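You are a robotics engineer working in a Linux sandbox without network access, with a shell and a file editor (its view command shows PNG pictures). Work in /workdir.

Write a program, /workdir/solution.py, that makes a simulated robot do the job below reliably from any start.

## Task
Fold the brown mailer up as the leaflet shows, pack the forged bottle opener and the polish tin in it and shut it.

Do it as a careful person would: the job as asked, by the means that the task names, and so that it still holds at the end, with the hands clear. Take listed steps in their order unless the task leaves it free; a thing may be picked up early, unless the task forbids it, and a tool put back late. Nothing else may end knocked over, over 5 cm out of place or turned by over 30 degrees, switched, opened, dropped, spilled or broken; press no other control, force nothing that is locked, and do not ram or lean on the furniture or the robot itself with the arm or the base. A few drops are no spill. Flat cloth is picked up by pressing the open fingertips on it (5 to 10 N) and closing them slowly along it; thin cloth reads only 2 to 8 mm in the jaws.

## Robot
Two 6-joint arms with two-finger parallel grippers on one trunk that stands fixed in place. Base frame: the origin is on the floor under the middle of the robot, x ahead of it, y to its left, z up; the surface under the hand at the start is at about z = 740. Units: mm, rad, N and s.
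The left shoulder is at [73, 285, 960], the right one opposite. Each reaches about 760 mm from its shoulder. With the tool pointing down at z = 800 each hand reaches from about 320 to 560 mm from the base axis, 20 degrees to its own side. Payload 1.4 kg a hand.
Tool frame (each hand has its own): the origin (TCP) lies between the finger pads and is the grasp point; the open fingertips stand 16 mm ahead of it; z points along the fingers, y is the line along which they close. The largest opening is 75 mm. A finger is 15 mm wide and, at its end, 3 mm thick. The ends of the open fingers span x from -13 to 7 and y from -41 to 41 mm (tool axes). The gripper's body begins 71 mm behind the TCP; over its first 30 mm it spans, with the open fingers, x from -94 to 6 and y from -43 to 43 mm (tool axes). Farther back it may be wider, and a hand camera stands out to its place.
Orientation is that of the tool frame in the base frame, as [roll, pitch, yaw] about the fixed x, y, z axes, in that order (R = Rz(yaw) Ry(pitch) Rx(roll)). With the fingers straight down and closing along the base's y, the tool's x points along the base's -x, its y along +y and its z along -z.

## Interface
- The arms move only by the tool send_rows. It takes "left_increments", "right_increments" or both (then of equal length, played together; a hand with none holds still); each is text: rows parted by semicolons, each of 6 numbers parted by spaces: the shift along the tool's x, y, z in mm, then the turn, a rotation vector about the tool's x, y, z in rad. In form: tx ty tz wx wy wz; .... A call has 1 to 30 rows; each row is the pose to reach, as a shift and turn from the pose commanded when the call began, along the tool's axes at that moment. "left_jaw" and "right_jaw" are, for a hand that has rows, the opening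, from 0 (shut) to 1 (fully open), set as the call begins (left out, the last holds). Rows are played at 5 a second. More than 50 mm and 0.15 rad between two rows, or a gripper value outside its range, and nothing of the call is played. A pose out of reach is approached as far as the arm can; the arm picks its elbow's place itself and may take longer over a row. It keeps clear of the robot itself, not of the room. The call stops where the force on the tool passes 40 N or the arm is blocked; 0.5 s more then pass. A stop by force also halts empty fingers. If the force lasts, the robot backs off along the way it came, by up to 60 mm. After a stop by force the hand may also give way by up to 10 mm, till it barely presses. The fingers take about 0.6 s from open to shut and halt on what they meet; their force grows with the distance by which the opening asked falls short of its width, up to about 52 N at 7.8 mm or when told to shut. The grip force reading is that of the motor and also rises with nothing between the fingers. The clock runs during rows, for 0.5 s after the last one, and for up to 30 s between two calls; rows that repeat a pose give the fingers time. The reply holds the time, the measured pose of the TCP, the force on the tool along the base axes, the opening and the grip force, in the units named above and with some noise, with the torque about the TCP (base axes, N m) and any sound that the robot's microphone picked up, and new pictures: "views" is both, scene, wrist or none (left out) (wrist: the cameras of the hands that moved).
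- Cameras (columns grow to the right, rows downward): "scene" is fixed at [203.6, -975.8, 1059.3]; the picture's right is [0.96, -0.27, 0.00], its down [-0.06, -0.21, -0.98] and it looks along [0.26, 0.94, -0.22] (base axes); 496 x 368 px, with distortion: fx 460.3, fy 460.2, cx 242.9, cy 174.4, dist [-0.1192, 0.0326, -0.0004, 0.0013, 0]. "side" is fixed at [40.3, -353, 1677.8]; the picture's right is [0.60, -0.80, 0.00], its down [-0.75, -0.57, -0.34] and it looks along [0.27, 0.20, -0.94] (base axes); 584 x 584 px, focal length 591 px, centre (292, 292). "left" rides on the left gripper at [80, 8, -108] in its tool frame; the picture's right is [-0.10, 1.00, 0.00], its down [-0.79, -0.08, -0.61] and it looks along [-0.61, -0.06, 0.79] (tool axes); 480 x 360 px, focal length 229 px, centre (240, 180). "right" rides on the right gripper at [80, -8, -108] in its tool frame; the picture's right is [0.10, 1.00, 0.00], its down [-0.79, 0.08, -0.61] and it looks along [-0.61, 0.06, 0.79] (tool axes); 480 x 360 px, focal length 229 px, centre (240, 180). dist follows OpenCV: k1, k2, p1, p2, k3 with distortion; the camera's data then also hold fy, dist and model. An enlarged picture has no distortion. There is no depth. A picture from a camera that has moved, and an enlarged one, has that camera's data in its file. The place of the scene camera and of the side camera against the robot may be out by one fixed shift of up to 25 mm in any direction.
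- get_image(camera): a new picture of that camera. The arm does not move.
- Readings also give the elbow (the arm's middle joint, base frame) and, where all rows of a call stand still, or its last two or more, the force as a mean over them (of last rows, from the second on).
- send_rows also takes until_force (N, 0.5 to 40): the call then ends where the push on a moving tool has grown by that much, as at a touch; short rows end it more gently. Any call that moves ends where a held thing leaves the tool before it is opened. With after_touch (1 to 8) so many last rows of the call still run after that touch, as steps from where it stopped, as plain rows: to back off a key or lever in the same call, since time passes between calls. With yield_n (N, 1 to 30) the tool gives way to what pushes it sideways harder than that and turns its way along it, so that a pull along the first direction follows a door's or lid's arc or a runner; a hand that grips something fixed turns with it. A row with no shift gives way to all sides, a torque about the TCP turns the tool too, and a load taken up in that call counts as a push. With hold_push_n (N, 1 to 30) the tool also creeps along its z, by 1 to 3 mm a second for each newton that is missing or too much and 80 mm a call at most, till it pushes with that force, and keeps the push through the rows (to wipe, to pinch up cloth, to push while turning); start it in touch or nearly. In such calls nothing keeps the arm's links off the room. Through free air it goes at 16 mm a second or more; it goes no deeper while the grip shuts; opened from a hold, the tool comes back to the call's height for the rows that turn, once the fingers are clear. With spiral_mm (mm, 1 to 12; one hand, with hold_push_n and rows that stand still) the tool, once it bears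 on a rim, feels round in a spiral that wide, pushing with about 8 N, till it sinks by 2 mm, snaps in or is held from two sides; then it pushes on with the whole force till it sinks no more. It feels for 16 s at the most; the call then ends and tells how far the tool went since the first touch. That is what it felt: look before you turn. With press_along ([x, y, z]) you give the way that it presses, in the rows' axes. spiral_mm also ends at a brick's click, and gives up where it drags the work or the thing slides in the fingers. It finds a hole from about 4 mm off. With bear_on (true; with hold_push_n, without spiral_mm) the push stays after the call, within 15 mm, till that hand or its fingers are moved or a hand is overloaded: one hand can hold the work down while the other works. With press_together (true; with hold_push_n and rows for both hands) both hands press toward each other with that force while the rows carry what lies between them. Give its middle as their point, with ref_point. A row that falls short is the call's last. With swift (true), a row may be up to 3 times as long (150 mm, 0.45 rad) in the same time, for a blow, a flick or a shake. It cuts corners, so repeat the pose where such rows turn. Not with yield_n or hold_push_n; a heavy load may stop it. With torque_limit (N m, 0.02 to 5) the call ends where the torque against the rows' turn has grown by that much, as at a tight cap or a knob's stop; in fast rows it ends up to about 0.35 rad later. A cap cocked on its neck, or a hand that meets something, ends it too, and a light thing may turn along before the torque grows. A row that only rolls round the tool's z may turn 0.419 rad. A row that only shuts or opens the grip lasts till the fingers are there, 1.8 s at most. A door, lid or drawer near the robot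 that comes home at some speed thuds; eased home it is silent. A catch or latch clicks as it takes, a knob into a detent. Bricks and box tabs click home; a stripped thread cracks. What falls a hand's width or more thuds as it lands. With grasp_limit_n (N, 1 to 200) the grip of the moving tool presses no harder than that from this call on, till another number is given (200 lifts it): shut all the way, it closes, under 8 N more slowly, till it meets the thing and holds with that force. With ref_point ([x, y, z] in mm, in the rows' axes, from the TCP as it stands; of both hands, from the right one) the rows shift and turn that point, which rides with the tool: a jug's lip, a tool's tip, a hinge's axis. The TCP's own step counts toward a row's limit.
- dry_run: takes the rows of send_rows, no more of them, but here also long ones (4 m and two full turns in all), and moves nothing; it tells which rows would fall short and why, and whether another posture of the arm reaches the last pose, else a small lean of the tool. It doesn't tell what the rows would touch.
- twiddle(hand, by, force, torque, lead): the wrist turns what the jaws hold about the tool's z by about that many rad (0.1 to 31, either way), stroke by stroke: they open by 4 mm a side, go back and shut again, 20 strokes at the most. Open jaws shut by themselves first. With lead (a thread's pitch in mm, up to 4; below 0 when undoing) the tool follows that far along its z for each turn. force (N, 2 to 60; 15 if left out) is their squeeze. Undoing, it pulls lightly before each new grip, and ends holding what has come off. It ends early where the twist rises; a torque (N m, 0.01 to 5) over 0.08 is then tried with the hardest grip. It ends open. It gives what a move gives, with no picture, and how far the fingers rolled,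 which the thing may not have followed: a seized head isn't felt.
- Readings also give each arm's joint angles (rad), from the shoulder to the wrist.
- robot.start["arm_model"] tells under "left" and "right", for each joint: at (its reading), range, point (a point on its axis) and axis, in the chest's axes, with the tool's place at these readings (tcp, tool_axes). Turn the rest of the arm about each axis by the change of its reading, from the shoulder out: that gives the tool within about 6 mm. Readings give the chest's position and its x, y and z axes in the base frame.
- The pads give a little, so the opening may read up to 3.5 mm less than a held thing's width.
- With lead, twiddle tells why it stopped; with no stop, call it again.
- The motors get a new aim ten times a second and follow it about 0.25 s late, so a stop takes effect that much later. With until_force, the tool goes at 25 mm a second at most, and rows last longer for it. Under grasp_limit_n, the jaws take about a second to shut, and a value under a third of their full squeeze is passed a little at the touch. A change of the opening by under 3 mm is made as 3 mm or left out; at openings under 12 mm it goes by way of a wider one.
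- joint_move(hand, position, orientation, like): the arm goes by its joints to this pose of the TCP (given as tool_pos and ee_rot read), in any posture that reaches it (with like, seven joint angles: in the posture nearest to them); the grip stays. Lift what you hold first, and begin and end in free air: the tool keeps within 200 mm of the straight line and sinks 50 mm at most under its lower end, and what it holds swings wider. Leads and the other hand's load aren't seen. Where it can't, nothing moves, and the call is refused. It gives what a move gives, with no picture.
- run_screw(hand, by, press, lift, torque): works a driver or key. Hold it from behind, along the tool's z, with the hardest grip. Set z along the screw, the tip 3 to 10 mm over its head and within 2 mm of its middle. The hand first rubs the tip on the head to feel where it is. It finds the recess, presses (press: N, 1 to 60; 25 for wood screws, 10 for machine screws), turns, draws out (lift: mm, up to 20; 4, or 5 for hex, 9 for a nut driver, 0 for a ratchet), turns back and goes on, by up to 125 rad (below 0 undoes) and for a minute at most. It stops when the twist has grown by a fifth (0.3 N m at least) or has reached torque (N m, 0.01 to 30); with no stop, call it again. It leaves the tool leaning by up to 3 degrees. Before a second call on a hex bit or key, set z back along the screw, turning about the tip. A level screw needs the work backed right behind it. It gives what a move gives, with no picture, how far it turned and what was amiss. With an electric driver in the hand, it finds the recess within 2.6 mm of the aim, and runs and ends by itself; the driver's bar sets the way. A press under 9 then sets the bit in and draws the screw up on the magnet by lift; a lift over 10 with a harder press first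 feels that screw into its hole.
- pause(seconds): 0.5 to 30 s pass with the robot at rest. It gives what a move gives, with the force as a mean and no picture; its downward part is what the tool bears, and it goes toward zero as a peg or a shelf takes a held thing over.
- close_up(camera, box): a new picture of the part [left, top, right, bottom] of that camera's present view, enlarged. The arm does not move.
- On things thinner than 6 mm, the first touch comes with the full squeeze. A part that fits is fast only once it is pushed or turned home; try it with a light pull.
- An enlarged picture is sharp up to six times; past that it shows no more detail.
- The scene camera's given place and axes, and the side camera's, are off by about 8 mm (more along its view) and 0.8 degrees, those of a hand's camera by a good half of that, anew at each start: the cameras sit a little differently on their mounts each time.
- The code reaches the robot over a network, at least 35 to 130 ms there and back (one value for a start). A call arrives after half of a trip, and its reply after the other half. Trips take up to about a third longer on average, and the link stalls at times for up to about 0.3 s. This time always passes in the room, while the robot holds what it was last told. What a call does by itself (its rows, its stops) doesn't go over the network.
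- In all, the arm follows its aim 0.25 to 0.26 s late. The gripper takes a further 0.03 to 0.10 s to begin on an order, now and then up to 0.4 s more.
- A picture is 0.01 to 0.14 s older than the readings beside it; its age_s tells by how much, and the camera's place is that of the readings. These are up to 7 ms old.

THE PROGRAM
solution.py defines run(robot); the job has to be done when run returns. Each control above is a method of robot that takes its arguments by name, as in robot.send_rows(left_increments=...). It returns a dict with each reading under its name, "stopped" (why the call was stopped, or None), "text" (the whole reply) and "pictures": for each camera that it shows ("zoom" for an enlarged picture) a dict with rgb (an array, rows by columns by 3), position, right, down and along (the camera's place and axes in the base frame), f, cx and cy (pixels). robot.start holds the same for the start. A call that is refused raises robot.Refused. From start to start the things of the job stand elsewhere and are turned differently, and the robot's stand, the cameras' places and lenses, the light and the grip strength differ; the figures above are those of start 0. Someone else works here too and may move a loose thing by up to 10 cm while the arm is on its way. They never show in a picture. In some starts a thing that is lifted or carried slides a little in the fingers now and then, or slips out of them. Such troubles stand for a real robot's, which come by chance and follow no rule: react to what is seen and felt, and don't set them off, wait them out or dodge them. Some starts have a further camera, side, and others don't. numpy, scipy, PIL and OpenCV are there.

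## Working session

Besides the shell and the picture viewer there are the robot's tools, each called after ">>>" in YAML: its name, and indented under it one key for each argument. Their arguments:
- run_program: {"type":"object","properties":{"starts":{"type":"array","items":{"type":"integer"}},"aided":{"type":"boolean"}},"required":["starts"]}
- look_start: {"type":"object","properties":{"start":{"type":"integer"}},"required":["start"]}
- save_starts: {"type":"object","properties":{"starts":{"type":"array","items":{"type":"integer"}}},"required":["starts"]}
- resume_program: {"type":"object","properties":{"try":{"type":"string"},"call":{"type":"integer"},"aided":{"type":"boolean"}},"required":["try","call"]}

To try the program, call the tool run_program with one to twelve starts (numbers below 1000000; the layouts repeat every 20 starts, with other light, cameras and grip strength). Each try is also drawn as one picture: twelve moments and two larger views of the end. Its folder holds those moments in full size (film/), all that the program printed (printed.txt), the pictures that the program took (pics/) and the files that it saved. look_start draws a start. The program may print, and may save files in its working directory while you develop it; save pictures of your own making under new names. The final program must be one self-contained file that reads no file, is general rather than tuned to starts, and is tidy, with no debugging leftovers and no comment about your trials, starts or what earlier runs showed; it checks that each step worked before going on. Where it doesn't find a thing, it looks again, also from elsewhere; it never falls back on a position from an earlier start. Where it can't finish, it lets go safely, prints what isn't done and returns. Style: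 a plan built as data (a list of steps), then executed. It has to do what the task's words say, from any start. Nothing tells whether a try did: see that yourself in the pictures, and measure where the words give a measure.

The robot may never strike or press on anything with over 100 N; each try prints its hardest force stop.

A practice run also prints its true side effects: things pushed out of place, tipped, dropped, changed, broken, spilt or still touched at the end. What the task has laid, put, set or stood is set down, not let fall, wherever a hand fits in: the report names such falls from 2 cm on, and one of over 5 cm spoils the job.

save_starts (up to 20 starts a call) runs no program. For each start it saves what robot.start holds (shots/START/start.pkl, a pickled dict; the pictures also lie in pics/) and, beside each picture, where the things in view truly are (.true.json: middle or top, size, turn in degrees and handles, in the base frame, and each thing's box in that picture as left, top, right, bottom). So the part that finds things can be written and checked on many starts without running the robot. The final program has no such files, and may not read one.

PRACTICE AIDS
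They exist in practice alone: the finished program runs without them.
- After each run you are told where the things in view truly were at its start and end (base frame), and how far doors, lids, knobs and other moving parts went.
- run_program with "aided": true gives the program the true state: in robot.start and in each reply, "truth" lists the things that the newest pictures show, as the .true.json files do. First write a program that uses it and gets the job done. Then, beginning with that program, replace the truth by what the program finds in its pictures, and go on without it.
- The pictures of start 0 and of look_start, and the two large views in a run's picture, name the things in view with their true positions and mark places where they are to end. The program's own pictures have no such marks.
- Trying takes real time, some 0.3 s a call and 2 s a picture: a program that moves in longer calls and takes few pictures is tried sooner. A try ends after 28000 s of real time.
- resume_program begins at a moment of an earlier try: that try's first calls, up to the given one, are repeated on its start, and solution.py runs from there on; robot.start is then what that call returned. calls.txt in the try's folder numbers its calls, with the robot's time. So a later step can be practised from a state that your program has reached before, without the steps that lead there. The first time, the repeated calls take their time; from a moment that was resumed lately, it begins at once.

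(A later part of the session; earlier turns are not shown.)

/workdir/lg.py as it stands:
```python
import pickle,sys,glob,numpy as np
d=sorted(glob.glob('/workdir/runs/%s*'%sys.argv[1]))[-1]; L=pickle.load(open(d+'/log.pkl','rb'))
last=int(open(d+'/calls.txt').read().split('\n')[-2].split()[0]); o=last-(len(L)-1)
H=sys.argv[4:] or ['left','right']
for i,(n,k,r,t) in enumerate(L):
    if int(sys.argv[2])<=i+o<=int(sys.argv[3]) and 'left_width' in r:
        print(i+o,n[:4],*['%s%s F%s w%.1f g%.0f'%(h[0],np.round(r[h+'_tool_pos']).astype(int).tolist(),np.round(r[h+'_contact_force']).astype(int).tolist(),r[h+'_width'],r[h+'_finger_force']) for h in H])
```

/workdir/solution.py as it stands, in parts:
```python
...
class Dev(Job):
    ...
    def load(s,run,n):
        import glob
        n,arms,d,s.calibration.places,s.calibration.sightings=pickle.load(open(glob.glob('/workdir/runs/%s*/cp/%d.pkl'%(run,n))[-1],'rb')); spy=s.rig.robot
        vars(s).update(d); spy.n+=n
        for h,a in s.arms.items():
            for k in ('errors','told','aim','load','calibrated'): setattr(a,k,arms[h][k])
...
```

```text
truly, at the start (base frame, mm): brown mailer middle [349.0, 1.0, 741.0], turned -55.0 degrees; forged bottle opener middle [564.0, -407.0, 750.0], turned -67.0 degrees; brown mailer inside top [353.0, 3.0, 743.0], turned -55.0 degrees; polish tin middle [275.0, 334.0, 750.0], turned 74.0 degrees; brown mailer left outer wall middle [278.0, 103.0, 741.0], turned to -0.0 degrees (shut 90.0, open 0.0); brown mailer left back ear middle [348.0, 145.0, 741.0], turned to 0.0 degrees (shut 90.0, open 0.0); brown mailer left wall top middle [261.0, 128.0, 741.0], turned to 0.0 degrees (shut 90.0, open 0.0); brown mailer left inner wall middle [244.0, 152.0, 741.0], turned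 to 0.0 degrees (shut 90.0, open 0.0); brown mailer back wall middle [418.0, 48.0, 741.0], turned to -0.0 degrees (shut 90.0, open 0.0); brown mailer left front ear middle [214.0, 52.0, 741.0], turned to -0.0 degrees (shut 90.0, open 0.0); brown mailer left lid wing middle [425.0, 182.0, 741.0], turned to 0.0 degrees (shut 90.0, open 0.0); brown mailer front wall middle [281.0, -47.0, 741.0], turned to 0.0 degrees (shut 90.0, open 0.0); brown mailer lid middle [484.0, 94.0, 741.0], turned to -0.0 degrees (shut 90.0, open 0.0); brown mailer right back ear middle [485.0, -51.0, 741.0], turned to 0.0 degrees (shut 90.0, open 0.0); brown mailer right outer wall middle [421.0, -102.0, 741.0], turned to -0.0 degrees (shut 90.0, open 0.0); brown mailer tuck flap middle [548.0, 139.0, 741.0], turned to -0.0 degrees (shut 90.0, open 0.0)
truly, at the end (base frame, mm): brown mailer middle [374.0, -13.0, 741.0], turned -92.0 degrees; forged bottle opener middle [388.0, -10.0, 753.0], turned 88.0 degrees; brown mailer inside top [378.0, -13.0, 743.0], turned -92.0 degrees; polish tin middle [351.0, -10.0, 753.0], turned -9.0 degrees; brown mailer right wall top middle [370.0, -108.0, 794.0], turned to 91.8 degrees (shut 90.0, open 0.0); brown mailer left wall top middle [378.0, 82.0, 795.0], turned to 86.2 degrees (shut 90.0, open 0.0); brown mailer left front ear middle [345.0, 84.0, 767.0], turned to 89.5 degrees (shut 90.0, open 0.0); brown mailer right front ear middle [338.0, -107.0, 767.0], turned to 89.5 degrees (shut 90.0, open 0.0); brown mailer right outer wall middle [370.0, -111.0, 768.0], turned to 89.5 degrees (shut 90.0, open 0.0); brown mailer left outer wall middle [378.0, 86.0, 768.0], turned to 89.5 degrees (shut 90.0, open 0.0); brown mailer right lid wing middle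 [370.0, -100.0, 773.0], turned to 89.1 degrees (shut 90.0, open 0.0); brown mailer left lid wing middle [377.0, 74.0, 773.0], turned to 91.5 degrees (shut 90.0, open 0.0); brown mailer left inner wall middle [377.0, 79.0, 769.0], turned to 93.0 degrees (shut 90.0, open 0.0); brown mailer right inner wall middle [370.0, -104.0, 768.0], turned to 87.4 degrees (shut 90.0, open 0.0); brown mailer right back ear middle [401.0, -109.0, 766.0], turned to 89.5 degrees (shut 90.0, open 0.0); brown mailer left back ear middle [409.0, 81.0, 766.0], turned to 89.5 degrees (shut 90.0, open 0.0)
truly, parts that move: brown mailer left outer wall turns from 90 (shut) to 0 (open) degrees: -0 at the start, -0.2 to 90.5 on the way, 89.5 at the end; brown mailer left back ear turns from 90 (shut) to 0 (open) degrees: 0 at the start, -0.1 to 156.9 on the way, 89.5 at the end; brown mailer left wall top turns from 90 (shut) to 0 (open) degrees: 0 at the start, 0 to 98.6 on the way, 86.2 at the end; brown mailer left inner wall turns from 90 (shut) to 0 (open) degrees: 0 at the start, -0.3 to 110.4 on the way, 93 at the end; brown mailer back wall turns from 90 (shut) to 0 (open) degrees: -0 at the start, -0 to 91.5 on the way, 91.4 at the end; brown mailer left front ear turns from 90 (shut) to 0 (open) degrees: -0 at the start, -12 to 150 on the way, 89.5 at the end; brown mailer left lid wing turns from 90 (shut) to 0 (open) degrees: 0 at the start, 0 to 154.2 on the way, 91.5 at the end; brown mailer front wall turns from 90 (shut) to 0 (open) degrees: 0 at the start, 0 to 142 on the way, 89 at the end

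start 51: the program ran to its end; ended at 1153 s after 559 calls; force stops 1, the hardest at 40 N; side effects: none; picture: runs/096_start51/film.png
truly, at the start (base frame, mm): brown mailer middle [401.0, 85.0, 741.0], turned 75.0 degrees; forged bottle opener middle [366.0, -226.0, 750.0], turned 132.0 degrees; brown mailer inside top [397.0, 86.0, 743.0], turned 75.0 degrees; polish tin middle [342.0, 327.0, 750.0], turned 123.0 degrees; brown mailer left back ear middle [291.0, -10.0, 741.0], turned to 0.0 degrees (shut 90.0, open 0.0); brown mailer left lid wing middle [213.0, 25.0, 741.0], turned to 0.0 degrees (shut 90.0, open 0.0); brown mailer left wall top middle [361.0, -64.0, 741.0], turned to 0.0 degrees (shut 90.0, open 0.0); brown mailer left outer wall middle [369.0, -36.0, 741.0], turned to -0.0 degrees (shut 90.0, open 0.0); brown mailer left inner wall middle [354.0, -93.0, 741.0], turned to 0.0 degrees (shut 90.0, open 0.0); brown mailer back wall middle [320.0, 107.0, 741.0], turned to -0.0 degrees (shut 90.0, open 0.0); brown mailer lid middle [242.0, 127.0, 741.0], turned to -0.0 degrees (shut 90.0, open 0.0); brown mailer left front ear middle [449.0, -51.0, 741.0], turned to -0.0 degrees (shut 90.0, open 0.0); brown mailer right back ear middle [352.0, 222.0, 741.0], turned to 0.0 degrees (shut 90.0, open 0.0); brown mailer right lid wing middle [268.0, 230.0, 741.0], turned to 0.0 degrees (shut 90.0, open 0.0); brown mailer tuck flap middle [167.0, 147.0, 741.0], turned to -0.0 degrees (shut 90.0, open 0.0); brown mailer right outer wall middle [433.0, 206.0, 741.0], turned to -0.0 degrees (shut 90.0, open 0.0)
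truly, at the end (base frame, mm): brown mailer middle [371.0, -11.0, 741.0], turned -92.0 degrees; forged bottle opener middle [386.0, -15.0, 753.0], turned -91.0 degrees; brown mailer inside top [375.0, -11.0, 743.0], turned -92.0 degrees; polish tin middle [349.0, -10.0, 753.0], turned 101.0 degrees; brown mailer right wall top middle [368.0, -106.0, 794.0], turned to 92.3 degrees (shut 90.0, open 0.0); brown mailer left wall top middle [374.0, 84.0, 794.0], turned to 92.2 degrees (shut 90.0, open 0.0); brown mailer left front ear middle [341.0, 85.0, 767.0], turned to 89.5 degrees (shut 90.0, open 0.0); brown mailer right front ear middle [336.0, -105.0, 767.0], turned to 89.5 degrees (shut 90.0, open 0.0); brown mailer right outer wall middle [368.0, -110.0, 768.0], turned to 89.5 degrees (shut 90.0, open 0.0); brown mailer left outer wall middle [374.0, 87.0, 768.0], turned to 89.5 degrees (shut 90.0, open 0.0); brown mailer left lid wing middle [373.0, 76.0, 773.0], turned to 90.2 degrees (shut 90.0, open 0.0); brown mailer right lid wing middle [368.0, -98.0, 773.0], turned to 91.4 degrees (shut 90.0, open 0.0); brown mailer left inner wall middle [373.0, 80.0, 768.0], turned to 87.1 degrees (shut 90.0, open 0.0); brown mailer right inner wall middle [368.0, -103.0, 768.0], turned to 86.9 degrees (shut 90.0, open 0.0); brown mailer right back ear middle [399.0, -107.0, 766.0], turned to 89.5 degrees (shut 90.0, open 0.0); brown mailer left back ear middle [405.0, 83.0, 766.0], turned to 89.5 degrees (shut 90.0, open 0.0)
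truly, parts that move: brown mailer left back ear turns from 90 (shut) to 0 (open) degrees: 0 at the start, -0.2 to 153.6 on the way, 89.5 at the end; brown mailer left lid wing turns from 90 (shut) to 0 (open) degrees: 0 at the start, 0 to 152.2 on the way, 90.2 at the end; brown mailer left wall top turns from 90 (shut) to 0 (open) degrees: 0 at the start, -0.2 to 98.6 on the way, 92.2 at the end; brown mailer left outer wall turns from 90 (shut) to 0 (open) degrees: -0 at the start, -0.2 to 90.5 on the way, 89.5 at the end; brown mailer left inner wall turns from 90 (shut) to 0 (open) degrees: 0 at the start, -0.7 to 107.8 on the way, 87.1 at the end; brown mailer back wall turns from 90 (shut) to 0 (open) degrees: -0 at the start, -0.4 to 91.5 on the way, 91.4 at the end; brown mailer lid turns from 90 (shut) to 0 (open) degrees: -0 at the start, -2.9 to 91 on the way, 91 at the end; brown mailer left front ear turns from 90 (shut) to 0 (open) degrees: -0 at the start, -11 to 149.9 on the way, 89.5 at the end

start 52: the program ran to its end; ended at 1056 s after 508 calls; force stops 0; side effects: none; picture: runs/096_start52/film.png
truly, at the start (base frame, mm): brown mailer middle [346.0, -82.0, 741.0], turned -125.0 degrees; forged bottle opener middle [357.0, -339.0, 750.0], turned 31.0 degrees; brown mailer inside top [349.0, -84.0, 743.0], turned -125.0 degrees; polish tin middle [316.0, 227.0, 750.0], turned 65.0 degrees; brown mailer left front ear middle [347.0, 63.0, 741.0], turned to -0.0 degrees (shut 90.0, open 0.0); brown mailer right back ear middle [345.0, -227.0, 741.0], turned to 0.0 degrees (shut 90.0, open 0.0); brown mailer left outer wall middle [417.0, 21.0, 741.0], turned to -0.0 degrees (shut 90.0, open 0.0); brown mailer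 left wall top middle [434.0, 46.0, 741.0], turned to 0.0 degrees (shut 90.0, open 0.0); brown mailer right outer wall middle [275.0, -184.0, 741.0], turned to -0.0 degrees (shut 90.0, open 0.0); brown mailer right wall top middle [258.0, -209.0, 741.0], turned to 0.0 degrees (shut 90.0, open 0.0); brown mailer right inner wall middle [241.0, -233.0, 741.0], turned to 0.0 degrees (shut 90.0, open 0.0); brown mailer left inner wall middle [451.0, 70.0, 741.0], turned to 0.0 degrees (shut 90.0, open 0.0); brown mailer front wall middle [278.0, -35.0, 741.0], turned to 0.0 degrees (shut 90.0, open 0.0); brown mailer right lid wing middle [422.0, -263.0, 741.0], turned to 0.0 degrees (shut 90.0, open 0.0); brown mailer back wall middle [414.0, -129.0, 741.0], turned to -0.0 degrees (shut 90.0, open 0.0); brown mailer right front ear middle [211.0, -134.0, 741.0], turned to -0.0 degrees (shut 90.0, open 0.0)
truly, at the end (base frame, mm): brown mailer middle [382.0, -7.0, 741.0], turned -92.0 degrees; brown mailer inside top [386.0, -7.0, 743.0], turned -92.0 degrees; polish tin middle [356.0, -4.0, 753.0], turned 63.0 degrees; brown mailer right wall top middle [379.0, -102.0, 795.0], turned to 90.5 degrees (shut 90.0, open 0.0); brown mailer left wall top middle [385.0, 88.0, 795.0], turned to 88.1 degrees (shut 90.0, open 0.0); brown mailer left front ear middle [353.0, 89.0, 767.0], turned to 89.5 degrees (shut 90.0, open 0.0); brown mailer right front ear middle [347.0, -101.0, 767.0], turned to 89.5 degrees (shut 90.0, open 0.0); brown mailer right outer wall middle [379.0, -106.0, 768.0], turned to 89.5 degrees (shut 90.0, open 0.0); brown mailer left outer wall middle [385.0, 91.0, 768.0], turned to 89.5 degrees (shut 90.0, open 0.0); brown mailer right lid wing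 middle [379.0, -94.0, 773.0], turned to 90.3 degrees (shut 90.0, open 0.0); brown mailer left lid wing middle [385.0, 79.0, 773.0], turned to 90.5 degrees (shut 90.0, open 0.0); brown mailer right inner wall middle [379.0, -99.0, 768.0], turned to 88.8 degrees (shut 90.0, open 0.0); brown mailer left inner wall middle [385.0, 84.0, 769.0], turned to 91.1 degrees (shut 90.0, open 0.0); brown mailer right back ear middle [410.0, -103.0, 766.0], turned to 89.5 degrees (shut 90.0, open 0.0); brown mailer left back ear middle [416.0, 87.0, 766.0], turned to 89.5 degrees (shut 90.0, open 0.0); brown mailer lid middle [382.0, -7.0, 792.0], turned to 91.0 degrees (shut 90.0, open 0.0)
truly, parts that move: brown mailer left front ear turns from 90 (shut) to 0 (open) degrees: -0 at the start, -9.8 to 150.4 on the way, 89.5 at the end; brown mailer right back ear turns from 90 (shut) to 0 (open) degrees: 0 at the start, -0.1 to 155.2 on the way, 89.5 at the end; brown mailer left outer wall turns from 90 (shut) to 0 (open) degrees: -0 at the start, -0.2 to 90.5 on the way, 89.5 at the end; brown mailer left wall top turns from 90 (shut) to 0 (open) degrees: 0 at the start, -0.2 to 98.7 on the way, 88.1 at the end; brown mailer right outer wall turns from 90 (shut) to 0 (open) degrees: -0 at the start, -0.2 to 90.5 on the way, 89.5 at the end; brown mailer right wall top turns from 90 (shut) to 0 (open) degrees: 0 at the start, -0.3 to 99.1 on the way, 90.5 at the end; brown mailer right inner wall turns from 90 (shut) to 0 (open) degrees: 0 at the start, 0 to 110.6 on the way, 88.8 at the end; brown mailer left inner wall turns from 90 (shut) to 0 (open) degrees: 0 at the start, -0.1 to 110.4 on the way, 91.1 at the end

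start 55: the program ran to its end; ended at 1011 s after 476 calls; force stops 2, the hardest at 40 N; side effects: none; picture: runs/096_start55/film.png
truly, at the start (base frame, mm): brown mailer middle [355.0, -3.0, 741.0], turned -125.0 degrees; forged bottle opener middle [337.0, -317.0, 750.0], turned -11.0 degrees; brown mailer inside top [358.0, -5.0, 743.0], turned -125.0 degrees; polish tin middle [284.0, 318.0, 750.0], turned -5.0 degrees; brown mailer right outer wall middle [283.0, -105.0, 741.0], turned to -0.0 degrees (shut 90.0, open 0.0); brown mailer right back ear middle [353.0, -148.0, 741.0], turned to 0.0 degrees (shut 90.0, open 0.0); brown mailer right wall top middle [266.0, -129.0, 741.0], turned to 0.0 degrees (shut 90.0, open 0.0); brown mailer left front ear middle [358.0, 142.0, 741.0], turned to -0.0 degrees (shut 90.0, open 0.0); brown mailer right inner wall middle [249.0, -153.0, 741.0], turned to 0.0 degrees (shut 90.0, open 0.0); brown mailer front wall middle [288.0, 45.0, 741.0], turned to 0.0 degrees (shut 90.0, open 0.0); brown mailer right front ear middle [219.0, -53.0, 741.0], turned to -0.0 degrees (shut 90.0, open 0.0); brown mailer left outer wall middle [427.0, 99.0, 741.0], turned to -0.0 degrees (shut 90.0, open 0.0); brown mailer back wall middle [423.0, -51.0, 741.0], turned to -0.0 degrees (shut 90.0, open 0.0); brown mailer left wall top middle [445.0, 123.0, 741.0], turned to 0.0 degrees (shut 90.0, open 0.0); brown mailer right lid wing middle [429.0, -186.0, 741.0], turned to 0.0 degrees (shut 90.0, open 0.0); brown mailer left inner wall middle [462.0, 147.0, 741.0], turned to 0.0 degrees (shut 90.0, open 0.0)
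truly, at the end (base frame, mm): brown mailer middle [389.0, -11.0, 741.0], turned -90.0 degrees; forged bottle opener middle [406.0, -6.0, 753.0], turned 91.0 degrees; brown mailer inside top [393.0, -11.0, 743.0], turned -90.0 degrees; polish tin middle [361.0, -10.0, 753.0], turned -84.0 degrees; brown mailer right wall top middle [389.0, -106.0, 795.0], turned to 89.3 degrees (shut 90.0, open 0.0); brown mailer left wall top middle [389.0, 84.0, 795.0], turned to 88.7 degrees (shut 90.0, open 0.0); brown mailer right front ear middle [356.0, -106.0, 767.0], turned to 89.5 degrees (shut 90.0, open 0.0); brown mailer left front ear middle [356.0, 84.0, 767.0], turned to 89.5 degrees (shut 90.0, open 0.0); brown mailer right outer wall middle [389.0, -110.0, 768.0], turned to 89.5 degrees (shut 90.0, open 0.0); brown mailer left outer wall middle [389.0, 87.0, 768.0], turned to 89.5 degrees (shut 90.0, open 0.0); brown mailer right lid wing middle [388.0, -98.0, 773.0], turned to 91.7 degrees (shut 90.0, open 0.0); brown mailer right inner wall middle [389.0, -103.0, 769.0], turned to 90.0 degrees (shut 90.0, open 0.0); brown mailer left lid wing middle [388.0, 75.0, 773.0], turned to 91.1 degrees (shut 90.0, open 0.0); brown mailer left inner wall middle [389.0, 80.0, 769.0], turned to 90.5 degrees (shut 90.0, open 0.0); brown mailer right back ear middle [420.0, -106.0, 766.0], turned to 89.5 degrees (shut 90.0, open 0.0); brown mailer left back ear middle [420.0, 84.0, 766.0], turned to 89.5 degrees (shut 90.0, open 0.0)
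truly, parts that move: brown mailer right outer wall turns from 90 (shut) to 0 (open) degrees: -0 at the start, -0.1 to 90.5 on the way, 89.5 at the end; brown mailer right back ear turns from 90 (shut) to 0 (open) degrees: 0 at the start, -0.2 to 154.2 on the way, 89.5 at the end; brown mailer right wall top turns from 90 (shut) to 0 (open) degrees: 0 at the start, -0.4 to 99.3 on the way, 89.3 at the end; brown mailer left front ear turns from 90 (shut) to 0 (open) degrees: -0 at the start, -10.4 to 149.4 on the way, 89.5 at the end; brown mailer right inner wall turns from 90 (shut) to 0 (open) degrees: 0 at the start, -0.3 to 112.4 on the way, 90 at the end; brown mailer front wall turns from 90 (shut) to 0 (open) degrees: 0 at the start, 0 to 141.3 on the way, 89.1 at the end; brown mailer right front ear turns from 90 (shut) to 0 (open) degrees: -0 at the start, -10.4 to 149.6 on the way, 89.5 at the end; brown mailer left outer wall turns from 90 (shut) to 0 (open) degrees: -0 at the start, -0.2 to 90.5 on the way, 89.5 at the end

start 56: the program ran to its end; ended at 1109 s after 529 calls; force stops 1, the hardest at 40 N; side effects: none; picture: runs/096_start56/film.png
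truly, at the start (base frame, mm): brown mailer middle [290.0, -8.0, 741.0], turned -96.0 degrees; forged bottle opener middle [375.0, -376.0, 750.0], turned -163.0 degrees; brown mailer inside top [294.0, -8.0, 743.0], turned -96.0 degrees; polish tin middle [353.0, 273.0, 750.0], turned -117.0 degrees; brown mailer right back ear middle [360.0, -135.0, 741.0], turned to 0.0 degrees (shut 90.0, open 0.0); brown mailer right wall top middle [275.0, -162.0, 741.0], turned to 0.0 degrees (shut 90.0, open 0.0); brown mailer right inner wall middle [272.0, -191.0, 741.0], turned to 0.0 degrees (shut 90.0, open 0.0); brown mailer right outer wall middle [278.0, -132.0, 741.0], turned to -0.0 degrees (shut 90.0, open 0.0); brown mailer right lid wing middle [445.0, -130.0, 741.0], turned to 0.0 degrees (shut 90.0, open 0.0); brown mailer left outer wall middle [303.0, 116.0, 741.0], turned to -0.0 degrees (shut 90.0, open 0.0); brown mailer left front ear middle [221.0, 119.0, 741.0], turned to -0.0 degrees (shut 90.0, open 0.0); brown mailer left wall top middle [305.0, 146.0, 741.0], turned to 0.0 degrees (shut 90.0, open 0.0); brown mailer front wall middle [208.0, 0.0, 741.0], turned to 0.0 degrees (shut 90.0, open 0.0); brown mailer left inner wall middle [308.0, 175.0, 741.0], turned to 0.0 degrees (shut 90.0, open 0.0); brown mailer left back ear middle [383.0, 103.0, 741.0], turned to 0.0 degrees (shut 90.0, open 0.0); brown mailer right front ear middle [197.0, -119.0, 741.0], turned to -0.0 degrees (shut 90.0, open 0.0)
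truly, at the end (base frame, mm): brown mailer middle [392.0, -2.0, 741.0], turned -88.0 degrees; forged bottle opener middle [409.0, -2.0, 753.0], turned -87.0 degrees; brown mailer inside top [396.0, -1.0, 743.0], turned -88.0 degrees; polish tin middle [367.0, -1.0, 753.0], turned -135.0 degrees; brown mailer left wall top middle [388.0, 94.0, 795.0], turned to 87.1 degrees (shut 90.0, open 0.0); brown mailer right wall top middle [395.0, -97.0, 794.0], turned to 92.6 degrees (shut 90.0, open 0.0); brown mailer right front ear middle [363.0, -98.0, 767.0], turned to 89.5 degrees (shut 90.0, open 0.0); brown mailer left front ear middle [356.0, 92.0, 767.0], turned to 89.5 degrees (shut 90.0, open 0.0); brown mailer left outer wall middle [388.0, 97.0, 768.0], turned to 89.5 degrees (shut 90.0, open 0.0); brown mailer right outer wall middle [396.0, -100.0, 768.0], turned to 89.5 degrees (shut 90.0, open 0.0); brown mailer left lid wing middle [389.0, 85.0, 773.0], turned to 91.0 degrees (shut 90.0, open 0.0); brown mailer left inner wall middle [389.0, 90.0, 769.0], turned to 92.1 degrees (shut 90.0, open 0.0); brown mailer right lid wing middle [395.0, -88.0, 773.0], turned to 91.3 degrees (shut 90.0, open 0.0); brown mailer right inner wall middle [395.0, -93.0, 768.0], turned to 86.7 degrees (shut 90.0, open 0.0); brown mailer left back ear middle [420.0, 95.0, 766.0], turned to 89.5 degrees (shut 90.0, open 0.0); brown mailer right back ear middle [427.0, -95.0, 766.0], turned to 89.5 degrees (shut 90.0, open 0.0)
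truly, parts that move: brown mailer right back ear turns from 90 (shut) to 0 (open) degrees: 0 at the start, 0 to 156.2 on the way, 89.5 at the end; brown mailer right wall top turns from 90 (shut) to 0 (open) degrees: 0 at the start, -0.2 to 99.3 on the way, 92.6 at the end; brown mailer right inner wall turns from 90 (shut) to 0 (open) degrees: 0 at the start, -0.3 to 110.5 on the way, 86.7 at the end; brown mailer right outer wall turns from 90 (shut) to 0 (open) degrees: -0 at the start, -0.2 to 90.5 on the way, 89.5 at the end; brown mailer right lid wing turns from 90 (shut) to 0 (open) degrees: 0 at the start, 0 to 153.9 on the way, 91.3 at the end; brown mailer left outer wall turns from 90 (shut) to 0 (open) degrees: -0 at the start, -0.2 to 90.8 on the way, 89.5 at the end; brown mailer left front ear turns from 90 (shut) to 0 (open) degrees: -0 at the start, -9.9 to 149.2 on the way, 89.5 at the end; brown mailer left wall top turns from 90 (shut) to 0 (open) degrees: 0 at the start, -0.3 to 97 on the way, 87.1 at the end

start 57: the program ran to its end; ended at 955 s after 448 calls; force stops 0; side effects: none; picture: runs/096_start57/film.png
truly, at the start (base frame, mm): brown mailer middle [316.0, 44.0, 741.0], turned -97.0 degrees; forged bottle opener middle [302.0, -338.0, 750.0], turned 132.0 degrees; brown mailer inside top [320.0, 44.0, 743.0], turned -97.0 degrees; polish tin middle [478.0, 300.0, 750.0], turned -37.0 degrees; brown mailer left wall top middle [335.0, 198.0, 741.0], turned to 0.0 degrees (shut 90.0, open 0.0); brown mailer left inner wall middle [339.0, 227.0, 741.0], turned to 0.0 degrees (shut 90.0, open 0.0); brown mailer left back ear middle [412.0, 153.0, 741.0], turned to 0.0 degrees (shut 90.0, open 0.0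); brown mailer left outer wall middle [331.0, 168.0, 741.0], turned to -0.0 degrees (shut 90.0, open 0.0); brown mailer left lid wing middle [494.0, 129.0, 741.0], turned to 0.0 degrees (shut 90.0, open 0.0); brown mailer left front ear middle [250.0, 173.0, 741.0], turned to -0.0 degrees (shut 90.0, open 0.0); brown mailer right inner wall middle [294.0, -139.0, 741.0], turned to 0.0 degrees (shut 90.0, open 0.0); brown mailer back wall middle [399.0, 34.0, 741.0], turned to -0.0 degrees (shut 90.0, open 0.0); brown mailer right wall top middle [297.0, -110.0, 741.0], turned to 0.0 degrees (shut 90.0, open 0.0); brown mailer right outer wall middle [301.0, -80.0, 741.0], turned to -0.0 degrees (shut 90.0, open 0.0); brown mailer right back ear middle [383.0, -85.0, 741.0], turned to 0.0 degrees (shut 90.0, open 0.0); brown mailer right front ear middle [220.0, -65.0, 741.0], turned to -0.0 degrees (shut 90.0, open 0.0)
truly, at the end (base frame, mm): brown mailer middle [382.0, -8.0, 741.0], turned -91.0 degrees; forged bottle opener middle [398.0, -12.0, 753.0], turned -91.0 degrees; brown mailer inside top [386.0, -8.0, 743.0], turned -91.0 degrees; brown mailer left wall top middle [384.0, 87.0, 794.0], turned to 92.1 degrees (shut 90.0, open 0.0); brown mailer right wall top middle [380.0, -103.0, 794.0], turned to 92.4 degrees (shut 90.0, open 0.0); brown mailer left front ear middle [352.0, 88.0, 767.0], turned to 89.5 degrees (shut 90.0, open 0.0); brown mailer right front ear middle [348.0, -103.0, 767.0], turned to 89.5 degrees (shut 90.0, open 0.0); brown mailer left outer wall middle [384.0, 90.0, 768.0], turned to 89.5 degrees (shut 90.0, open 0.0); brown mailer right outer wall middle [380.0, -107.0, 768.0], turned to 89.5 degrees (shut 90.0, open 0.0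); brown mailer left lid wing middle [384.0, 79.0, 773.0], turned to 89.8 degrees (shut 90.0, open 0.0); brown mailer left inner wall middle [384.0, 83.0, 768.0], turned to 87.1 degrees (shut 90.0, open 0.0); brown mailer right lid wing middle [380.0, -95.0, 773.0], turned to 91.9 degrees (shut 90.0, open 0.0); brown mailer right inner wall middle [380.0, -100.0, 768.0], turned to 86.8 degrees (shut 90.0, open 0.0); brown mailer left back ear middle [415.0, 86.0, 766.0], turned to 89.5 degrees (shut 90.0, open 0.0); brown mailer right back ear middle [411.0, -104.0, 766.0], turned to 89.5 degrees (shut 90.0, open 0.0); brown mailer lid middle [382.0, -8.0, 792.0], turned to 91.0 degrees (shut 90.0, open 0.0)
truly, parts that move: brown mailer left wall top turns from 90 (shut) to 0 (open) degrees: 0 at the start, -0.2 to 98.3 on the way, 92.1 at the end; brown mailer left inner wall turns from 90 (shut) to 0 (open) degrees: 0 at the start, -0.7 to 110.6 on the way, 87.1 at the end; brown mailer left back ear turns from 90 (shut) to 0 (open) degrees: 0 at the start, 0 to 154.4 on the way, 89.5 at the end; brown mailer left outer wall turns from 90 (shut) to 0 (open) degrees: -0 at the start, -0.2 to 90.5 on the way, 89.5 at the end; brown mailer left lid wing turns from 90 (shut) to 0 (open) degrees: 0 at the start, 0 to 151.5 on the way, 89.8 at the end; brown mailer left front ear turns from 90 (shut) to 0 (open) degrees: -0 at the start, -10.3 to 149.9 on the way, 89.5 at the end; brown mailer right inner wall turns from 90 (shut) to 0 (open) degrees: 0 at the start, 0 to 110.6 on the way, 86.8 at the end; brown mailer back wall turns from 90 (shut) to 0 (open) degrees: -0 at the start, -0.4 to 91.5 on the way, 91.4 at the end
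```

```bash
cd /workdir; cat all.sh; for d in runs/096_*; do echo "== $d: $(tail -2 $d/say.txt | tr '\n' ' ' | cut -c1-330)"; grep -E 'TROUBLE|NOT|!!|moved|heard.*thud' $d/say.txt | cut -c1-230; done
```

```text
#!/bin/bash
# brief digest of every try of a run
cd /workdir; for d in runs/${1}*; do echo "== $d"; grep -v "^   " $d/say.txt | grep -Ev "^OK .*#0 |heard: click" | sed -E 's/[LR]front ear (89|90), //g;s/[LR]back ear (89|90),? ?//g;s/[LR]outer (89|90), //g;s/[LR]inner 9[0-9], //g;s/[LR]rim (8[0-9]|9[0-3]),? ?//g;s/ err \[[^]]*\]//;s/hand out of reach, approached as far as the arm can//g;s/the force on the tool passed its limit at//;s/\(the readings are[^[]*//;s/ t=[0-9]+//;s/\. +/ /g;s/  +/ /g' | grep -v '^ !!' | awk '{k=$1$2$3; if($1=="NOT"&&k==last&&n++>1)next; if($1=="TROUBLE"){t=$2$3$5$6$7; if(t==lt&&m++>0)next; if(t!=lt)m=0; lt=t} if($1=="NOT"){if(k!=last)n=0;last=k} print}' | cut -c1-${2:-170}; tail -3 $d/printed.txt; done
== runs/096_start40: DONE real 1704 s [403, -3, 741] -88 0 | back 91, front 89, Lback ear 90, Lfront ear 90, Linner 93, Louter 90, Lrim 86, Lwing 91, lid 91, Rback ear 90, Rfront ear 90, Rinner 87, Router 90, Rrim 92, Rwing 93 
NOT park t #0 n=35 t=73
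  TROUBLE crease_front 228 the left hand has missed the card []
NOT crease_front #0 n=235 t=526 0.82 [392.  -6. -86.] err [-1.6  1.2  0.3] front -1/-0 back 38/38
  !! 317 stopped in row 4 (left hand): the held thing left the tool; the commanded pose is now the  []
  !! 320 stopped in row 4 (left hand): the held thing left the tool; the commanded pose is now the  []
  !! 321 stopped in row 4 (left hand): the held thing left the tool; the commanded pose is now the  []
  !! 322 stopped in row 4 (left hand): the held thing left the tool; the commanded pose is now the  []
  TROUBLE roll_first_side 322 stopped in row 4 (left hand): the held thing left the tool; the commanded pose is now the measured one ['roll_first_side:1849', 'roll:1791', 'turn_inner_wall:1782', 'move:1018']
  !! 324 stopped in row 4 (left hand): the held thing left the tool; the commanded pose is now the  []
  !! 325 stopped in row 4 (left hand): the held thing left the tool; the commanded pose is now the  []
NOT roll_first_side #0 n=335 t=765 0.76 [368. -18. -86.] err [-1.2  0.8  0.3] back 45/45 Louter 52/52 Lrim 45/58 Linner 41/27
  !! 372 stopped in row 5 (left hand): the held thing left the tool; the commanded pose is now the  []
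NOT pack o #0 n=454 t=961 0.76 [390.  -3. -89.] err [-1.6  1.1  0.6] Rrim 84/93 Rinner 96/87
NOT pack t #0 n=476 t=1002 0.74 [390.  -3. -89.] err [-1.5  0.9  0.7] Rrim 84/93 Rinner 96/87
  !! 523 stopped in row 2 (left hand): the held thing left the tool; the commanded pose is now the  []
  !! 526 stopped in row 2 (left hand): the held thing left the tool; the commanded pose is now the  []
== runs/096_start41: DONE real 1598 s [407, -5, 741] -90 0 | back 91, front 89, Lback ear 90, Lfront ear 90, Linner 88, Louter 90, Lrim 91, Lwing 90, lid 91, Rback ear 90, Rfront ear 90, Rinner 87, Router 90, Rrim 92, Rwing 92 
NOT bring_home #0 n=23 t=50 0.90 [324.  12. -93.] err [1.6 0.  0. ]
  !! 271 stopped in row 4 (left hand): the held thing left the tool; the commanded pose is now the  []
  !! 272 stopped in row 4 (left hand): the held thing left the tool; the commanded pose is now the  []
  !! 273 stopped in row 4 (left hand): the held thing left the tool; the commanded pose is now the  []
  TROUBLE roll_first_side 273 stopped in row 4 (left hand): the held thing left the tool; the commanded pose is now the measured one ['roll_first_side:1849', 'roll:1791', 'turn_inner_wall:1782', 'move:1018']
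NOT roll_first_side #0 n=283 t=650 0.71 [385. -11. -87.] err [ 0.6 -0.1 -0.2] back 47/46 Louter 52/52 Lrim 44/58 Linner 42/26 Rrim 23/29
NOT pack o #0 n=400 t=837 0.82 [408.  -5. -90.] err [ 0.6 -0.3 -0.1] Lrim 84/92 Linner 96/88 Rrim 84/93 Rinner 96/87
NOT pack t #0 n=422 t=876 0.83 [408.  -5. -90.] err [ 0.6 -0.8 -0.2] Lrim 84/92 Linner 96/88 Rrim 84/93 Rinner 96/87
  !! 467 stopped in row 3 (left hand): the held thing left the tool; the commanded pose is now the  []
== runs/096_start42: DONE real 1516 s [373, -20, 741] -91 0 | back 91, front 89, Lback ear 90, Lfront ear 90, Linner 88, Louter 90, Lrim 91, Lwing 91, lid 91, Rback ear 90, Rfront ear 90, Rinner 87, Router 90, Rrim 92, Rwing 90 
NOT park o #0 n=29 t=56
NOT bring_home #0 n=43 t=82 0.91 [313.   6. -96.] err [0.5 0.3 0.2]
NOT pack o #0 n=380 t=798 0.78 [376. -16. -92.] err [-0.9  0.9  0. ] Lrim 84/91 Linner 96/88 Rrim 84/93 Rinner 96/87
NOT pack t #0 n=402 t=837 0.79 [376. -16. -92.] err [-1.2  0.6 -0. ] Lrim 84/91 Linner 96/88 Rrim 84/93 Rinner 96/87
  !! 449 stopped in row 4 (left hand): the held thing left the tool; the commanded pose is now the  []
  !! 452 stopped in row 7 (left hand): the held thing left the tool; the commanded pose is now the  []
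== runs/096_start43: DONE real 1556 s [384, -12, 741] -91 0 | back 91, front 89, Lback ear 90, Lfront ear 90, Linner 87, Louter 90, Lrim 92, Lwing 89, lid 91, Rback ear 90, Rfront ear 90, Rinner 87, Router 90, Rrim 92, Rwing 91 
NOT park o #0 n=28 t=55
NOT bring_home #0 n=45 t=87 0.91 [321. -17. -91.] err [ 0.4 -0.  -0.2]
  !! 308 stopped in row 4 (left hand): the held thing left the tool; the commanded pose is now the  []
  !! 356 stopped in row 5 (right hand): the held thing left the tool; the commanded pose is now the []
NOT pack o #0 n=390 t=808 0.76 [380. -11. -92.] err [-0.2  1.1 -0.2] Lrim 84/92 Linner 96/87 Rrim 84/92 Rinner 96/87
  TROUBLE pack t 402 the tin is not in the hand ['pack:1422']
NOT pack t #0 n=409 t=841 0.77 [380. -12. -92.] err [-0.1  0.8 -0.2] Lrim 84/92 Linner 96/87 Rrim 84/92 Rinner 96/87
NOT pack t #1 n=430 t=878 0.78 [379. -12. -92.] err [-0.4  0.4 -0.2] Lrim 84/92 Linner 96/87 Rrim 84/92 Rinner 96/87
  !! 481 stopped in row 2 (left hand): the held thing left the tool; the commanded pose is now the  []
== runs/096_start46: DONE real 1667 s [391, -6, 741] -90 0 | back 91, front 89, Lback ear 90, Lfront ear 90, Linner 87, Louter 90, Lrim 92, Lwing 90, lid 91, Rback ear 90, Rfront ear 90, Rinner 87, Router 90, Rrim 92, Rwing 91 
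NOT bring_home #0 n=28 t=59 0.88 [426. -61.  32.] err [1.9 1.1 0.5]
NOT park o #0 n=45 t=84
NOT bring_home #1 n=63 t=116 0.91 [362. -77. -10.] err [0.7 0.8 0.4]
NOT bring_home #2 n=79 t=142 0.93 [316. -47. -57.] err [ 1.1 -0.   0.1]
NOT bring_home #3 n=93 t=164 0.88 [297. -11. -84.] err [1.7 0.8 0.4]
  !! 100 stopped in row 3 (left hand): the force on the tool passed its limit at 40 N (the readings []
  TROUBLE bring_home 100 stopped in row 3 (left hand): the force on the tool passed its limit at 40 N (the readings are from after the  ['bring_home:1500', 'drag_blank:1538']
NOT park t #0 n=136 t=253
  !! 365 stopped in row 3 (left hand): the held thing left the tool; the commanded pose is now the  []
  !! 366 stopped in row 5 (left hand): the held thing left the tool; the commanded pose is now the  []
  !! 367 stopped in row 4 (left hand): the held thing left the tool; the commanded pose is now the  []
  TROUBLE roll_first_side 367 stopped in row 4 (left hand): the held thing left the tool; the commanded pose is now the measured one ['roll_first_side:1849', 'roll:1791', 'turn_inner_wall:1780', 'move:1018']
NOT roll_first_side #0 n=377 t=798 0.71 [369. -16. -89.] err [1.3 0.3 0.2] back 45/45 Louter 51/51 Lrim 39/54 Linner 36/19
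NOT pack o #0 n=494 t=980 0.78 [389.  -1. -89.] err [1.7 0.5 0.5] Lrim 84/92 Linner 96/87 Rrim 84/93 Rinner 96/87
NOT pack t #0 n=516 t=1019 0.79 [389.  -1. -89.] err [ 1.2 -0.1  0.4] Lrim 84/92 Linner 96/87 Rrim 84/93 Rinner 96/87
  !! 567 stopped in row 3 (left hand): the held thing left the tool; the commanded pose is now the  []
== runs/096_start48: DONE real 1583 s [384, -13, 741] -90 0 | back 92, front 89, Lback ear 90, Lfront ear 90, Linner 87, Louter 90, Lrim 92, Lwing 93, lid 91, Rback ear 90, Rfront ear 90, Rinner 91, Router 90, Rrim 88, Rwing 89 
NOT park o #0 n=28 t=56
NOT park t #0 n=51 t=104
NOT bring_home #0 n=67 t=135 0.88 [324.   3. -85.] err [0.5 1.1 0.1]
NOT pack o #0 n=432 t=884 0.80 [381. -13. -90.] err [-1.7  1.   0. ] Lrim 84/92 Linner 96/87
NOT pack t #0 n=454 t=925 0.79 [380. -14. -90.] err [-3.3  0.6 -0. ] Lrim 84/92 Linner 96/87
  !! 501 stopped in row 2 (left hand): the held thing left the tool; the commanded pose is now the  []
== runs/096_start49: DONE real 1430 s [374, -13, 741] -92 0 | back 91, front 89, Lback ear 90, Lfront ear 90, Linner 93, Louter 90, Lrim 86, Lwing 92, lid 91, Rback ear 90, Rfront ear 90, Rinner 87, Router 90, Rrim 92, Rwing 89 
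NOT park o #0 n=29 t=57
  !! 291 stopped in row 3 (left hand): the held thing left the tool; the commanded pose is now the  []
  !! 329 stopped in row 4 (right hand): the held thing left the tool; the commanded pose is now the []
  !! 340 stopped in row 5 (right hand): the held thing left the tool; the commanded pose is now the []
NOT pack o #0 n=375 t=799 0.74 [374. -14. -93.] err [-0.4 -0.4 -0.1] Rrim 84/92 Rinner 96/87
NOT pack t #0 n=397 t=843 0.80 [374. -15. -93.] err [ 0.  -0.8 -0.3] Rrim 84/92 Rinner 96/87
  !! 446 stopped in row 3 (left hand): the held thing left the tool; the commanded pose is now the  []
  !! 449 stopped in row 2 (left hand): the held thing left the tool; the commanded pose is now the  []
== runs/096_start51: DONE real 1596 s [371, -11, 741] -92 0 | back 91, front 89, Lback ear 90, Lfront ear 90, Linner 87, Louter 90, Lrim 92, Lwing 90, lid 91, Rback ear 90, Rfront ear 90, Rinner 87, Router 90, Rrim 92, Rwing 91 
NOT park o #0 n=28 t=55
NOT park t #0 n=49 t=91
NOT bring_home #0 n=69 t=130 0.90 [422. -49.  32.] err [1.2 0.9 0. ]
NOT bring_home #1 n=85 t=157 0.90 [367. -79.  -9.] err [-0.3  0.4 -0.1]
NOT bring_home #2 n=101 t=183 0.88 [316. -50. -55.] err [ 0.3  0.2 -0.1]
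NOT bring_home #3 n=115 t=206 0.88 [303. -13. -83.] err [1.2 0.9 0.2]
  !! 122 stopped in row 3 (left hand): the force on the tool passed its limit at 40 N (the readings []
  TROUBLE bring_home 122 stopped in row 3 (left hand): the force on the tool passed its limit at 40 N (the readings are from after the  ['bring_home:1500', 'drag_blank:1538']
NOT pack o #0 n=466 t=949 0.74 [379. -12. -92.] err [ 1.2 -0.1 -0.2] Lrim 84/92 Linner 96/87 Rrim 84/92 Rinner 96/87
NOT pack t #0 n=488 t=989 0.77 [379. -11. -92.] err [ 1.2  0.2 -0.2] Lrim 84/92 Linner 96/87 Rrim 84/92 Rinner 96/87
  !! 539 stopped in row 2 (left hand): the held thing left the tool; the commanded pose is now the  []
  !! 547 stopped in row 14 (left hand): the held thing left the tool; the commanded pose is now the []
== runs/096_start52: DONE real 1544 s [382, -7, 741] -92 0 | back 91, front 89, Lback ear 90, Lfront ear 90, Linner 91, Louter 90, Lrim 88, Lwing 90, lid 91, Rback ear 90, Rfront ear 90, Rinner 89, Router 90, Rrim 90, Rwing 90 
NOT park o #0 n=28 t=54
NOT park t #0 n=49 t=89
NOT bring_home #0 n=67 t=125 0.91 [321.  -3. -94.] err [ 0.7 -0.3 -0.2]
  !! 324 stopped in row 4 (left hand): the held thing left the tool; the commanded pose is now the  []
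  !! 325 stopped in row 4 (left hand): the held thing left the tool; the commanded pose is now the  []
  !! 371 stopped in row 4 (right hand): the held thing left the tool; the commanded pose is now the []
NOT pack o #0 n=415 t=854 0.73 [381.  -5. -92.] err [ 1.9  0.9 -0.3] Rrim 84/90 Rinner 96/89
NOT pack t #0 n=437 t=893 0.72 [381.  -6. -92.] err [ 1.8 -0.4 -0.4] Rrim 84/90 Rinner 96/89
  !! 486 stopped in row 3 (left hand): the held thing left the tool; the commanded pose is now the  []
  !! 496 stopped in row 14 (left hand): the held thing left the tool; the commanded pose is now the []
== runs/096_start55: DONE real 1463 s [389, -11, 741] -90 0 | back 91, front 89, Lback ear 90, Lfront ear 90, Linner 90, Louter 90, Lrim 89, Lwing 91, lid 91, Rback ear 90, Rfront ear 90, Rinner 90, Router 90, Rrim 89, Rwing 92 
NOT bring_home #0 n=25 t=53 0.88 [316.  11. -98.] err [ 0.   0.7 -0.2]
  !! 32 stopped in row 3 (right hand): the force on the tool passed its limit at 40 N (the reading []
  TROUBLE bring_home 32 stopped in row 3 (right hand): the force on the tool passed its limit at 40 N (the readings are from after the ['bring_home:1500', 'drag_blank:1538']
NOT bring_home #1 n=41 t=80 0.89 [309.   9. -95.] err [ 0.2  0.5 -0. ]
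  !! 48 stopped in row 3 (right hand): the force on the tool passed its limit at 40 N (the reading []
  TROUBLE bring_home 48 stopped in row 3 (right hand): the force on the tool passed its limit at 40 N (the readings are from after the ['bring_home:1500', 'drag_blank:1538']
  !! 349 stopped in row 5 (right hand): the held thing left the tool; the commanded pose is now the []
NOT pack o #0 n=383 t=803 0.74 [377.  -9. -90.] err [-0.9  1.6  0.1] Rinner 96/90
NOT pack t #0 n=405 t=847 0.73 [378. -10. -90.] err [-0.4  0.3 -0.1] Rinner 96/90
  !! 450 stopped in row 3 (left hand): the held thing left the tool; the commanded pose is now the  []
  !! 464 stopped in row 14 (left hand): the held thing left the tool; the commanded pose is now the []
== runs/096_start56: DONE real 1615 s [392, -2, 741] -88 0 | back 91, front 89, Lback ear 90, Lfront ear 90, Linner 92, Louter 90, Lrim 87, Lwing 91, lid 91, Rback ear 90, Rfront ear 90, Rinner 87, Router 90, Rrim 93, Rwing 91 
NOT park t #0 n=29 t=57
  !! 40 stopped in row 3 (right hand): the force on the tool passed its limit at 40 N (the reading []
  TROUBLE bring_home 40 stopped in row 3 (right hand): the force on the tool passed its limit at 40 N (the readings are from after the ['bring_home:1500', 'drag_blank:1538']
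NOT bring_home #0 n=49 t=98 0.91 [290.  -8. -95.] err [ 0.5 -0.1 -0.1]
NOT bring_home #1 n=60 t=114 0.90 [290.  -8. -95.] err [0.7 0.9 0.1]
  !! 308 stopped in row 4 (left hand): the held thing left the tool; the commanded pose is now the  []
  !! 309 stopped in row 4 (left hand): the held thing left the tool; the commanded pose is now the  []
  !! 310 stopped in row 4 (left hand): the held thing left the tool; the commanded pose is now the  []
  TROUBLE roll_first_side 310 stopped in row 4 (left hand): the held thing left the tool; the commanded pose is now the measured one ['roll_first_side:1849', 'roll:1791', 'turn_inner_wall:1780', 'move:1018']
NOT roll_first_side #0 n=320 t=716 0.72 [370. -14. -89.] err [ 0.4 -0.2  0.1] back 45/46 Louter 50/51 Lrim 30/55 Linner 48/20
  !! 394 stopped in row 4 (right hand): the held thing left the tool; the commanded pose is now the []
NOT pack o #0 n=438 t=906 0.75 [389.  -1. -88.] err [1.  0.8 0.1] Rrim 84/93 Rinner 96/87
NOT pack t #0 n=460 t=947 0.76 [390.  -1. -88.] err [1.2 1.2 0.1] Rrim 84/93 Rinner 96/87
== runs/096_start57: DONE real 1422 s [382, -8, 741] -91 0 | back 91, front 89, Lback ear 90, Lfront ear 90, Linner 87, Louter 90, Lrim 92, Lwing 90, lid 91, Rback ear 90, Rfront ear 90, Rinner 87, Router 90, Rrim 92, Rwing 92 
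  !! 265 stopped in row 4 (left hand): the held thing left the tool; the commanded pose is now the  []
  !! 299 stopped in row 4 (right hand): the held thing left the tool; the commanded pose is now the []
  !! 314 stopped in row 3 (right hand): the held thing left the tool; the commanded pose is now the []
NOT pack o #0 n=355 t=752 0.78 [377.  -9. -91.] err [ 0.2 -0.2  0. ] Lrim 84/92 Linner 96/87 Rrim 84/93 Rinner 96/87
NOT pack t #0 n=377 t=791 0.80 [376.  -9. -91.] err [-1.   0.7  0. ] Lrim 84/92 Linner 96/87 Rrim 84/93 Rinner 96/87
  !! 424 stopped in row 2 (left hand): the held thing left the tool; the commanded pose is now the  []
  !! 436 stopped in row 14 (left hand): the held thing left the tool; the commanded pose is now the []
```

```bash
cd /workdir; sed -n 1776,1786p solution.py | cut -c1-120; python3 lg.py 096_start41 262 276 left; grep -A8 -B6 -m1 '!! 271' runs/096_start41/say.txt | cut -c1-250; python3 lg.py 096_start46 361 368 left;  python3 lg.py 096_start56 304 311 left; python3 - <<'E'
import pickle,glob,numpy as np
L=pickle.load(open('/workdir/runs/096_start41/log.pkl','rb'))
for n in range(266,274):
    k=L[n][1]
    if L[n][0]=='send_rows': print(n,{a:(b.count(';')+1 if isinstance(b,str) else b) for a,b in k.items()},L[n][2]['t'],L[n][2]['stopped'])
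E
```

```text
    job.move(side, astride(89, 42, -50, gap, (3, -2)), jaw=gap, rest=3)
    job.note('narrow')
    job.move(side, astride(89, 37, -50, gap, (4.5, -10)), step=3, rest=4)
    job.note('creased')
    job.move(side, astride(89, 31, -35, gap, (3, -6)), step=4)
    job.note('45')
    job.move(side, astride(89, 27, -22, gap, (3, -4)), step=4)
    job.note('55')
    job.move(side, astride(89, 20, -10, 30, (2, -2)), astride(89, 14, 0, 30, (1, 0)), jaw=30, step=5)
    job.note('65')

262 send l[379, 80, 812] F[0, 3, 2] w48.4 g0
264 send l[381, 89, 810] F[1, 0, 2] w48.4 g0
265 send l[380, 88, 810] F[2, 3, 3] w22.0 g2
267 send l[379, 90, 801] F[1, 2, 7] w22.0 g2
269 send l[381, 82, 800] F[-2, 5, 8] w22.3 g3
271 send l[385, 75, 795] F[0, 0, 2] w22.3 g3
272 send l[385, 75, 795] F[0, 2, 1] w22.3 g3
273 send l[386, 75, 795] F[0, 1, 1] w22.3 g3
275 send l[386, 75, 795] F[0, 1, 0] w22.3 g4
276 send l[385, 74, 795] F[1, 0, 1] w32.2 g1
   80 l[-84 -12  77][1 0 1]0 r[88 33 37][ -3   2 -12]2 [399, -13, 741] -91 0 | back 87, front 84, Lback ear 90, Lfront ear 89, Linner 18, Louter 83, Lrim 44, Rback ear 93, Rfront ear 89, Rinner 15, Rrim 29
   open l[-164  -12   48][ 0  1 -2]48 r[89 33 36][ -2   1 -11]2 [399, -13, 741] -91 0 | back 88, front 84, Lback ear 90, Lfront ear 89, Linner 17, Louter 42, Lrim 34, lid -2, Rback ear 93, Rfront ear 89, Rinner 15, Rrim 29
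   upright l[-83 -12  56][ 3  0 -2]48 r[89 33 36][ -2   1 -11]2 [399, -13, 741] -91 0 | back 88, front 84, Lback ear 90, Lfront ear 90, Linner 21, Louter 90, Lrim 46, lid -2, Rback ear 93, Rfront ear 89, Rinner 15, Rrim 29
   narrow l[-91 -10  56][ 3 -1 -3]22 r[89 33 36][ -2   1 -12]2 [398, -13, 741] -91 0 | back 88, front 84, Lback ear 90, Lfront ear 90, Linner 25, Louter 90, Lrim 58, lid -2, Rback ear 93, Rfront ear 89, Rinner 15, Rrim 29
   creased l[-91  -8  51][ 1 -2 -8]22 r[89 33 36][ -2   1 -12]2 [398, -13, 741] -91 0 | back 88, front 84, Lback ear 90, Lfront ear 89, Linner 27, Louter 89, Lrim 90, lid -2, Rback ear 93, Rfront ear 89, Rinner 15, Rrim 29
   45 l[-87 -10  45][ 5  2 -8]22 r[89 33 36][ -1   1 -12]2 [398, -13, 741] -91 0 | back 88, front 85, Lback ear 91, Lfront ear 92, Linner 37, Louter 90, Lrim 96, lid -2, Rback ear 93, Rfront ear 89, Rinner 15, Rrim 29
  !! 271 stopped in row 4 (left hand): the held thing left the tool; the commanded pose is now the  []
  !! 272 stopped in row 4 (left hand): the held thing left the tool; the commanded pose is now the  []
  !! 273 stopped in row 4 (left hand): the held thing left the tool; the commanded pose is now the  []
  TROUBLE roll_first_side 273 stopped in row 4 (left hand): the held thing left the tool; the commanded pose is now the measured one ['roll_first_side:1849', 'roll:1791', 'turn_inner_wall:1782', 'move:1018']
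   failed l[-86  -7  36][ 1  0 -1]22 r[92 34 35][ 0 -1  0]2 [403, -14, 743] -91 1 | back 89, front 85, Lback ear 90, Lfront ear 90, Linner 49, Louter 90, Lrim 99, Rback ear 94, Rfront ear 89, Rinner 15, Rrim 29
NOT roll_first_side #0 n=283 t=650 0.71 [385. -11. -87.] err [ 0.6 -0.1 -0.2] back 47/46 Louter 52/52 Lrim 44/58 Linner 42/26 Rrim 23/29
OK  bring_home #0 n=291 t=667 0.72 [409.  -4. -91.] err [ 0.2 -0.8 -0.2] Lrim 44/58 Linner 43/26
   up r[91 31 35][ 0  2 -8]2 [409, -5, 741] -90 0 | back 85, front 84, Lback ear 85, Lfront ear 89, Rback ear 91, Rfront ear 89, Rinner 15, Rrim 29
   held r[88 32 35][ -2   0 -12]2 [409, -5, 741] -90 0 | back 88, front 84, Lback ear 85, Lfront ear 89, Rback ear 93, Rfront ear 89, Rinner 15, Rrim 29
361 send l[360, 87, 813] F[0, 3, 2] w21.6 g1
363 send l[359, 87, 806] F[1, 1, 8] w22.3 g5
365 send l[362, 79, 804] F[0, 0, 2] w22.3 g5
366 send l[364, 78, 804] F[0, 1, 1] w22.1 g5
367 send l[365, 77, 804] F[-1, 1, 0] w22.1 g4
304 send l[367, 94, 804] F[2, 1, 2] w22.1 g3
306 send l[365, 95, 799] F[1, 1, 9] w22.3 g4
308 send l[368, 88, 797] F[0, 1, 1] w22.3 g5
309 send l[370, 87, 796] F[0, 2, 2] w22.3 g5
310 send l[371, 87, 796] F[1, 1, 1] w22.3 g4
267 {'left_increments': 6} 625.2 None
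269 {'left_increments': 4} 626.7 None
271 {'left_increments': 4} 628.9 stopped in row 4 (left hand): the held thing left the tool; the commanded pose is now the measured one
272 {'left_increments': 4, 'right_increments': 4} 630.7 stopped in row 4 (left hand): the held thing left the tool; the commanded pose is now the measured one
273 {'left_increments': 4, 'right_increments': 4} 632.6 stopped in row 4 (left hand): the held thing left the tool; the commanded pose is now the measured one
```

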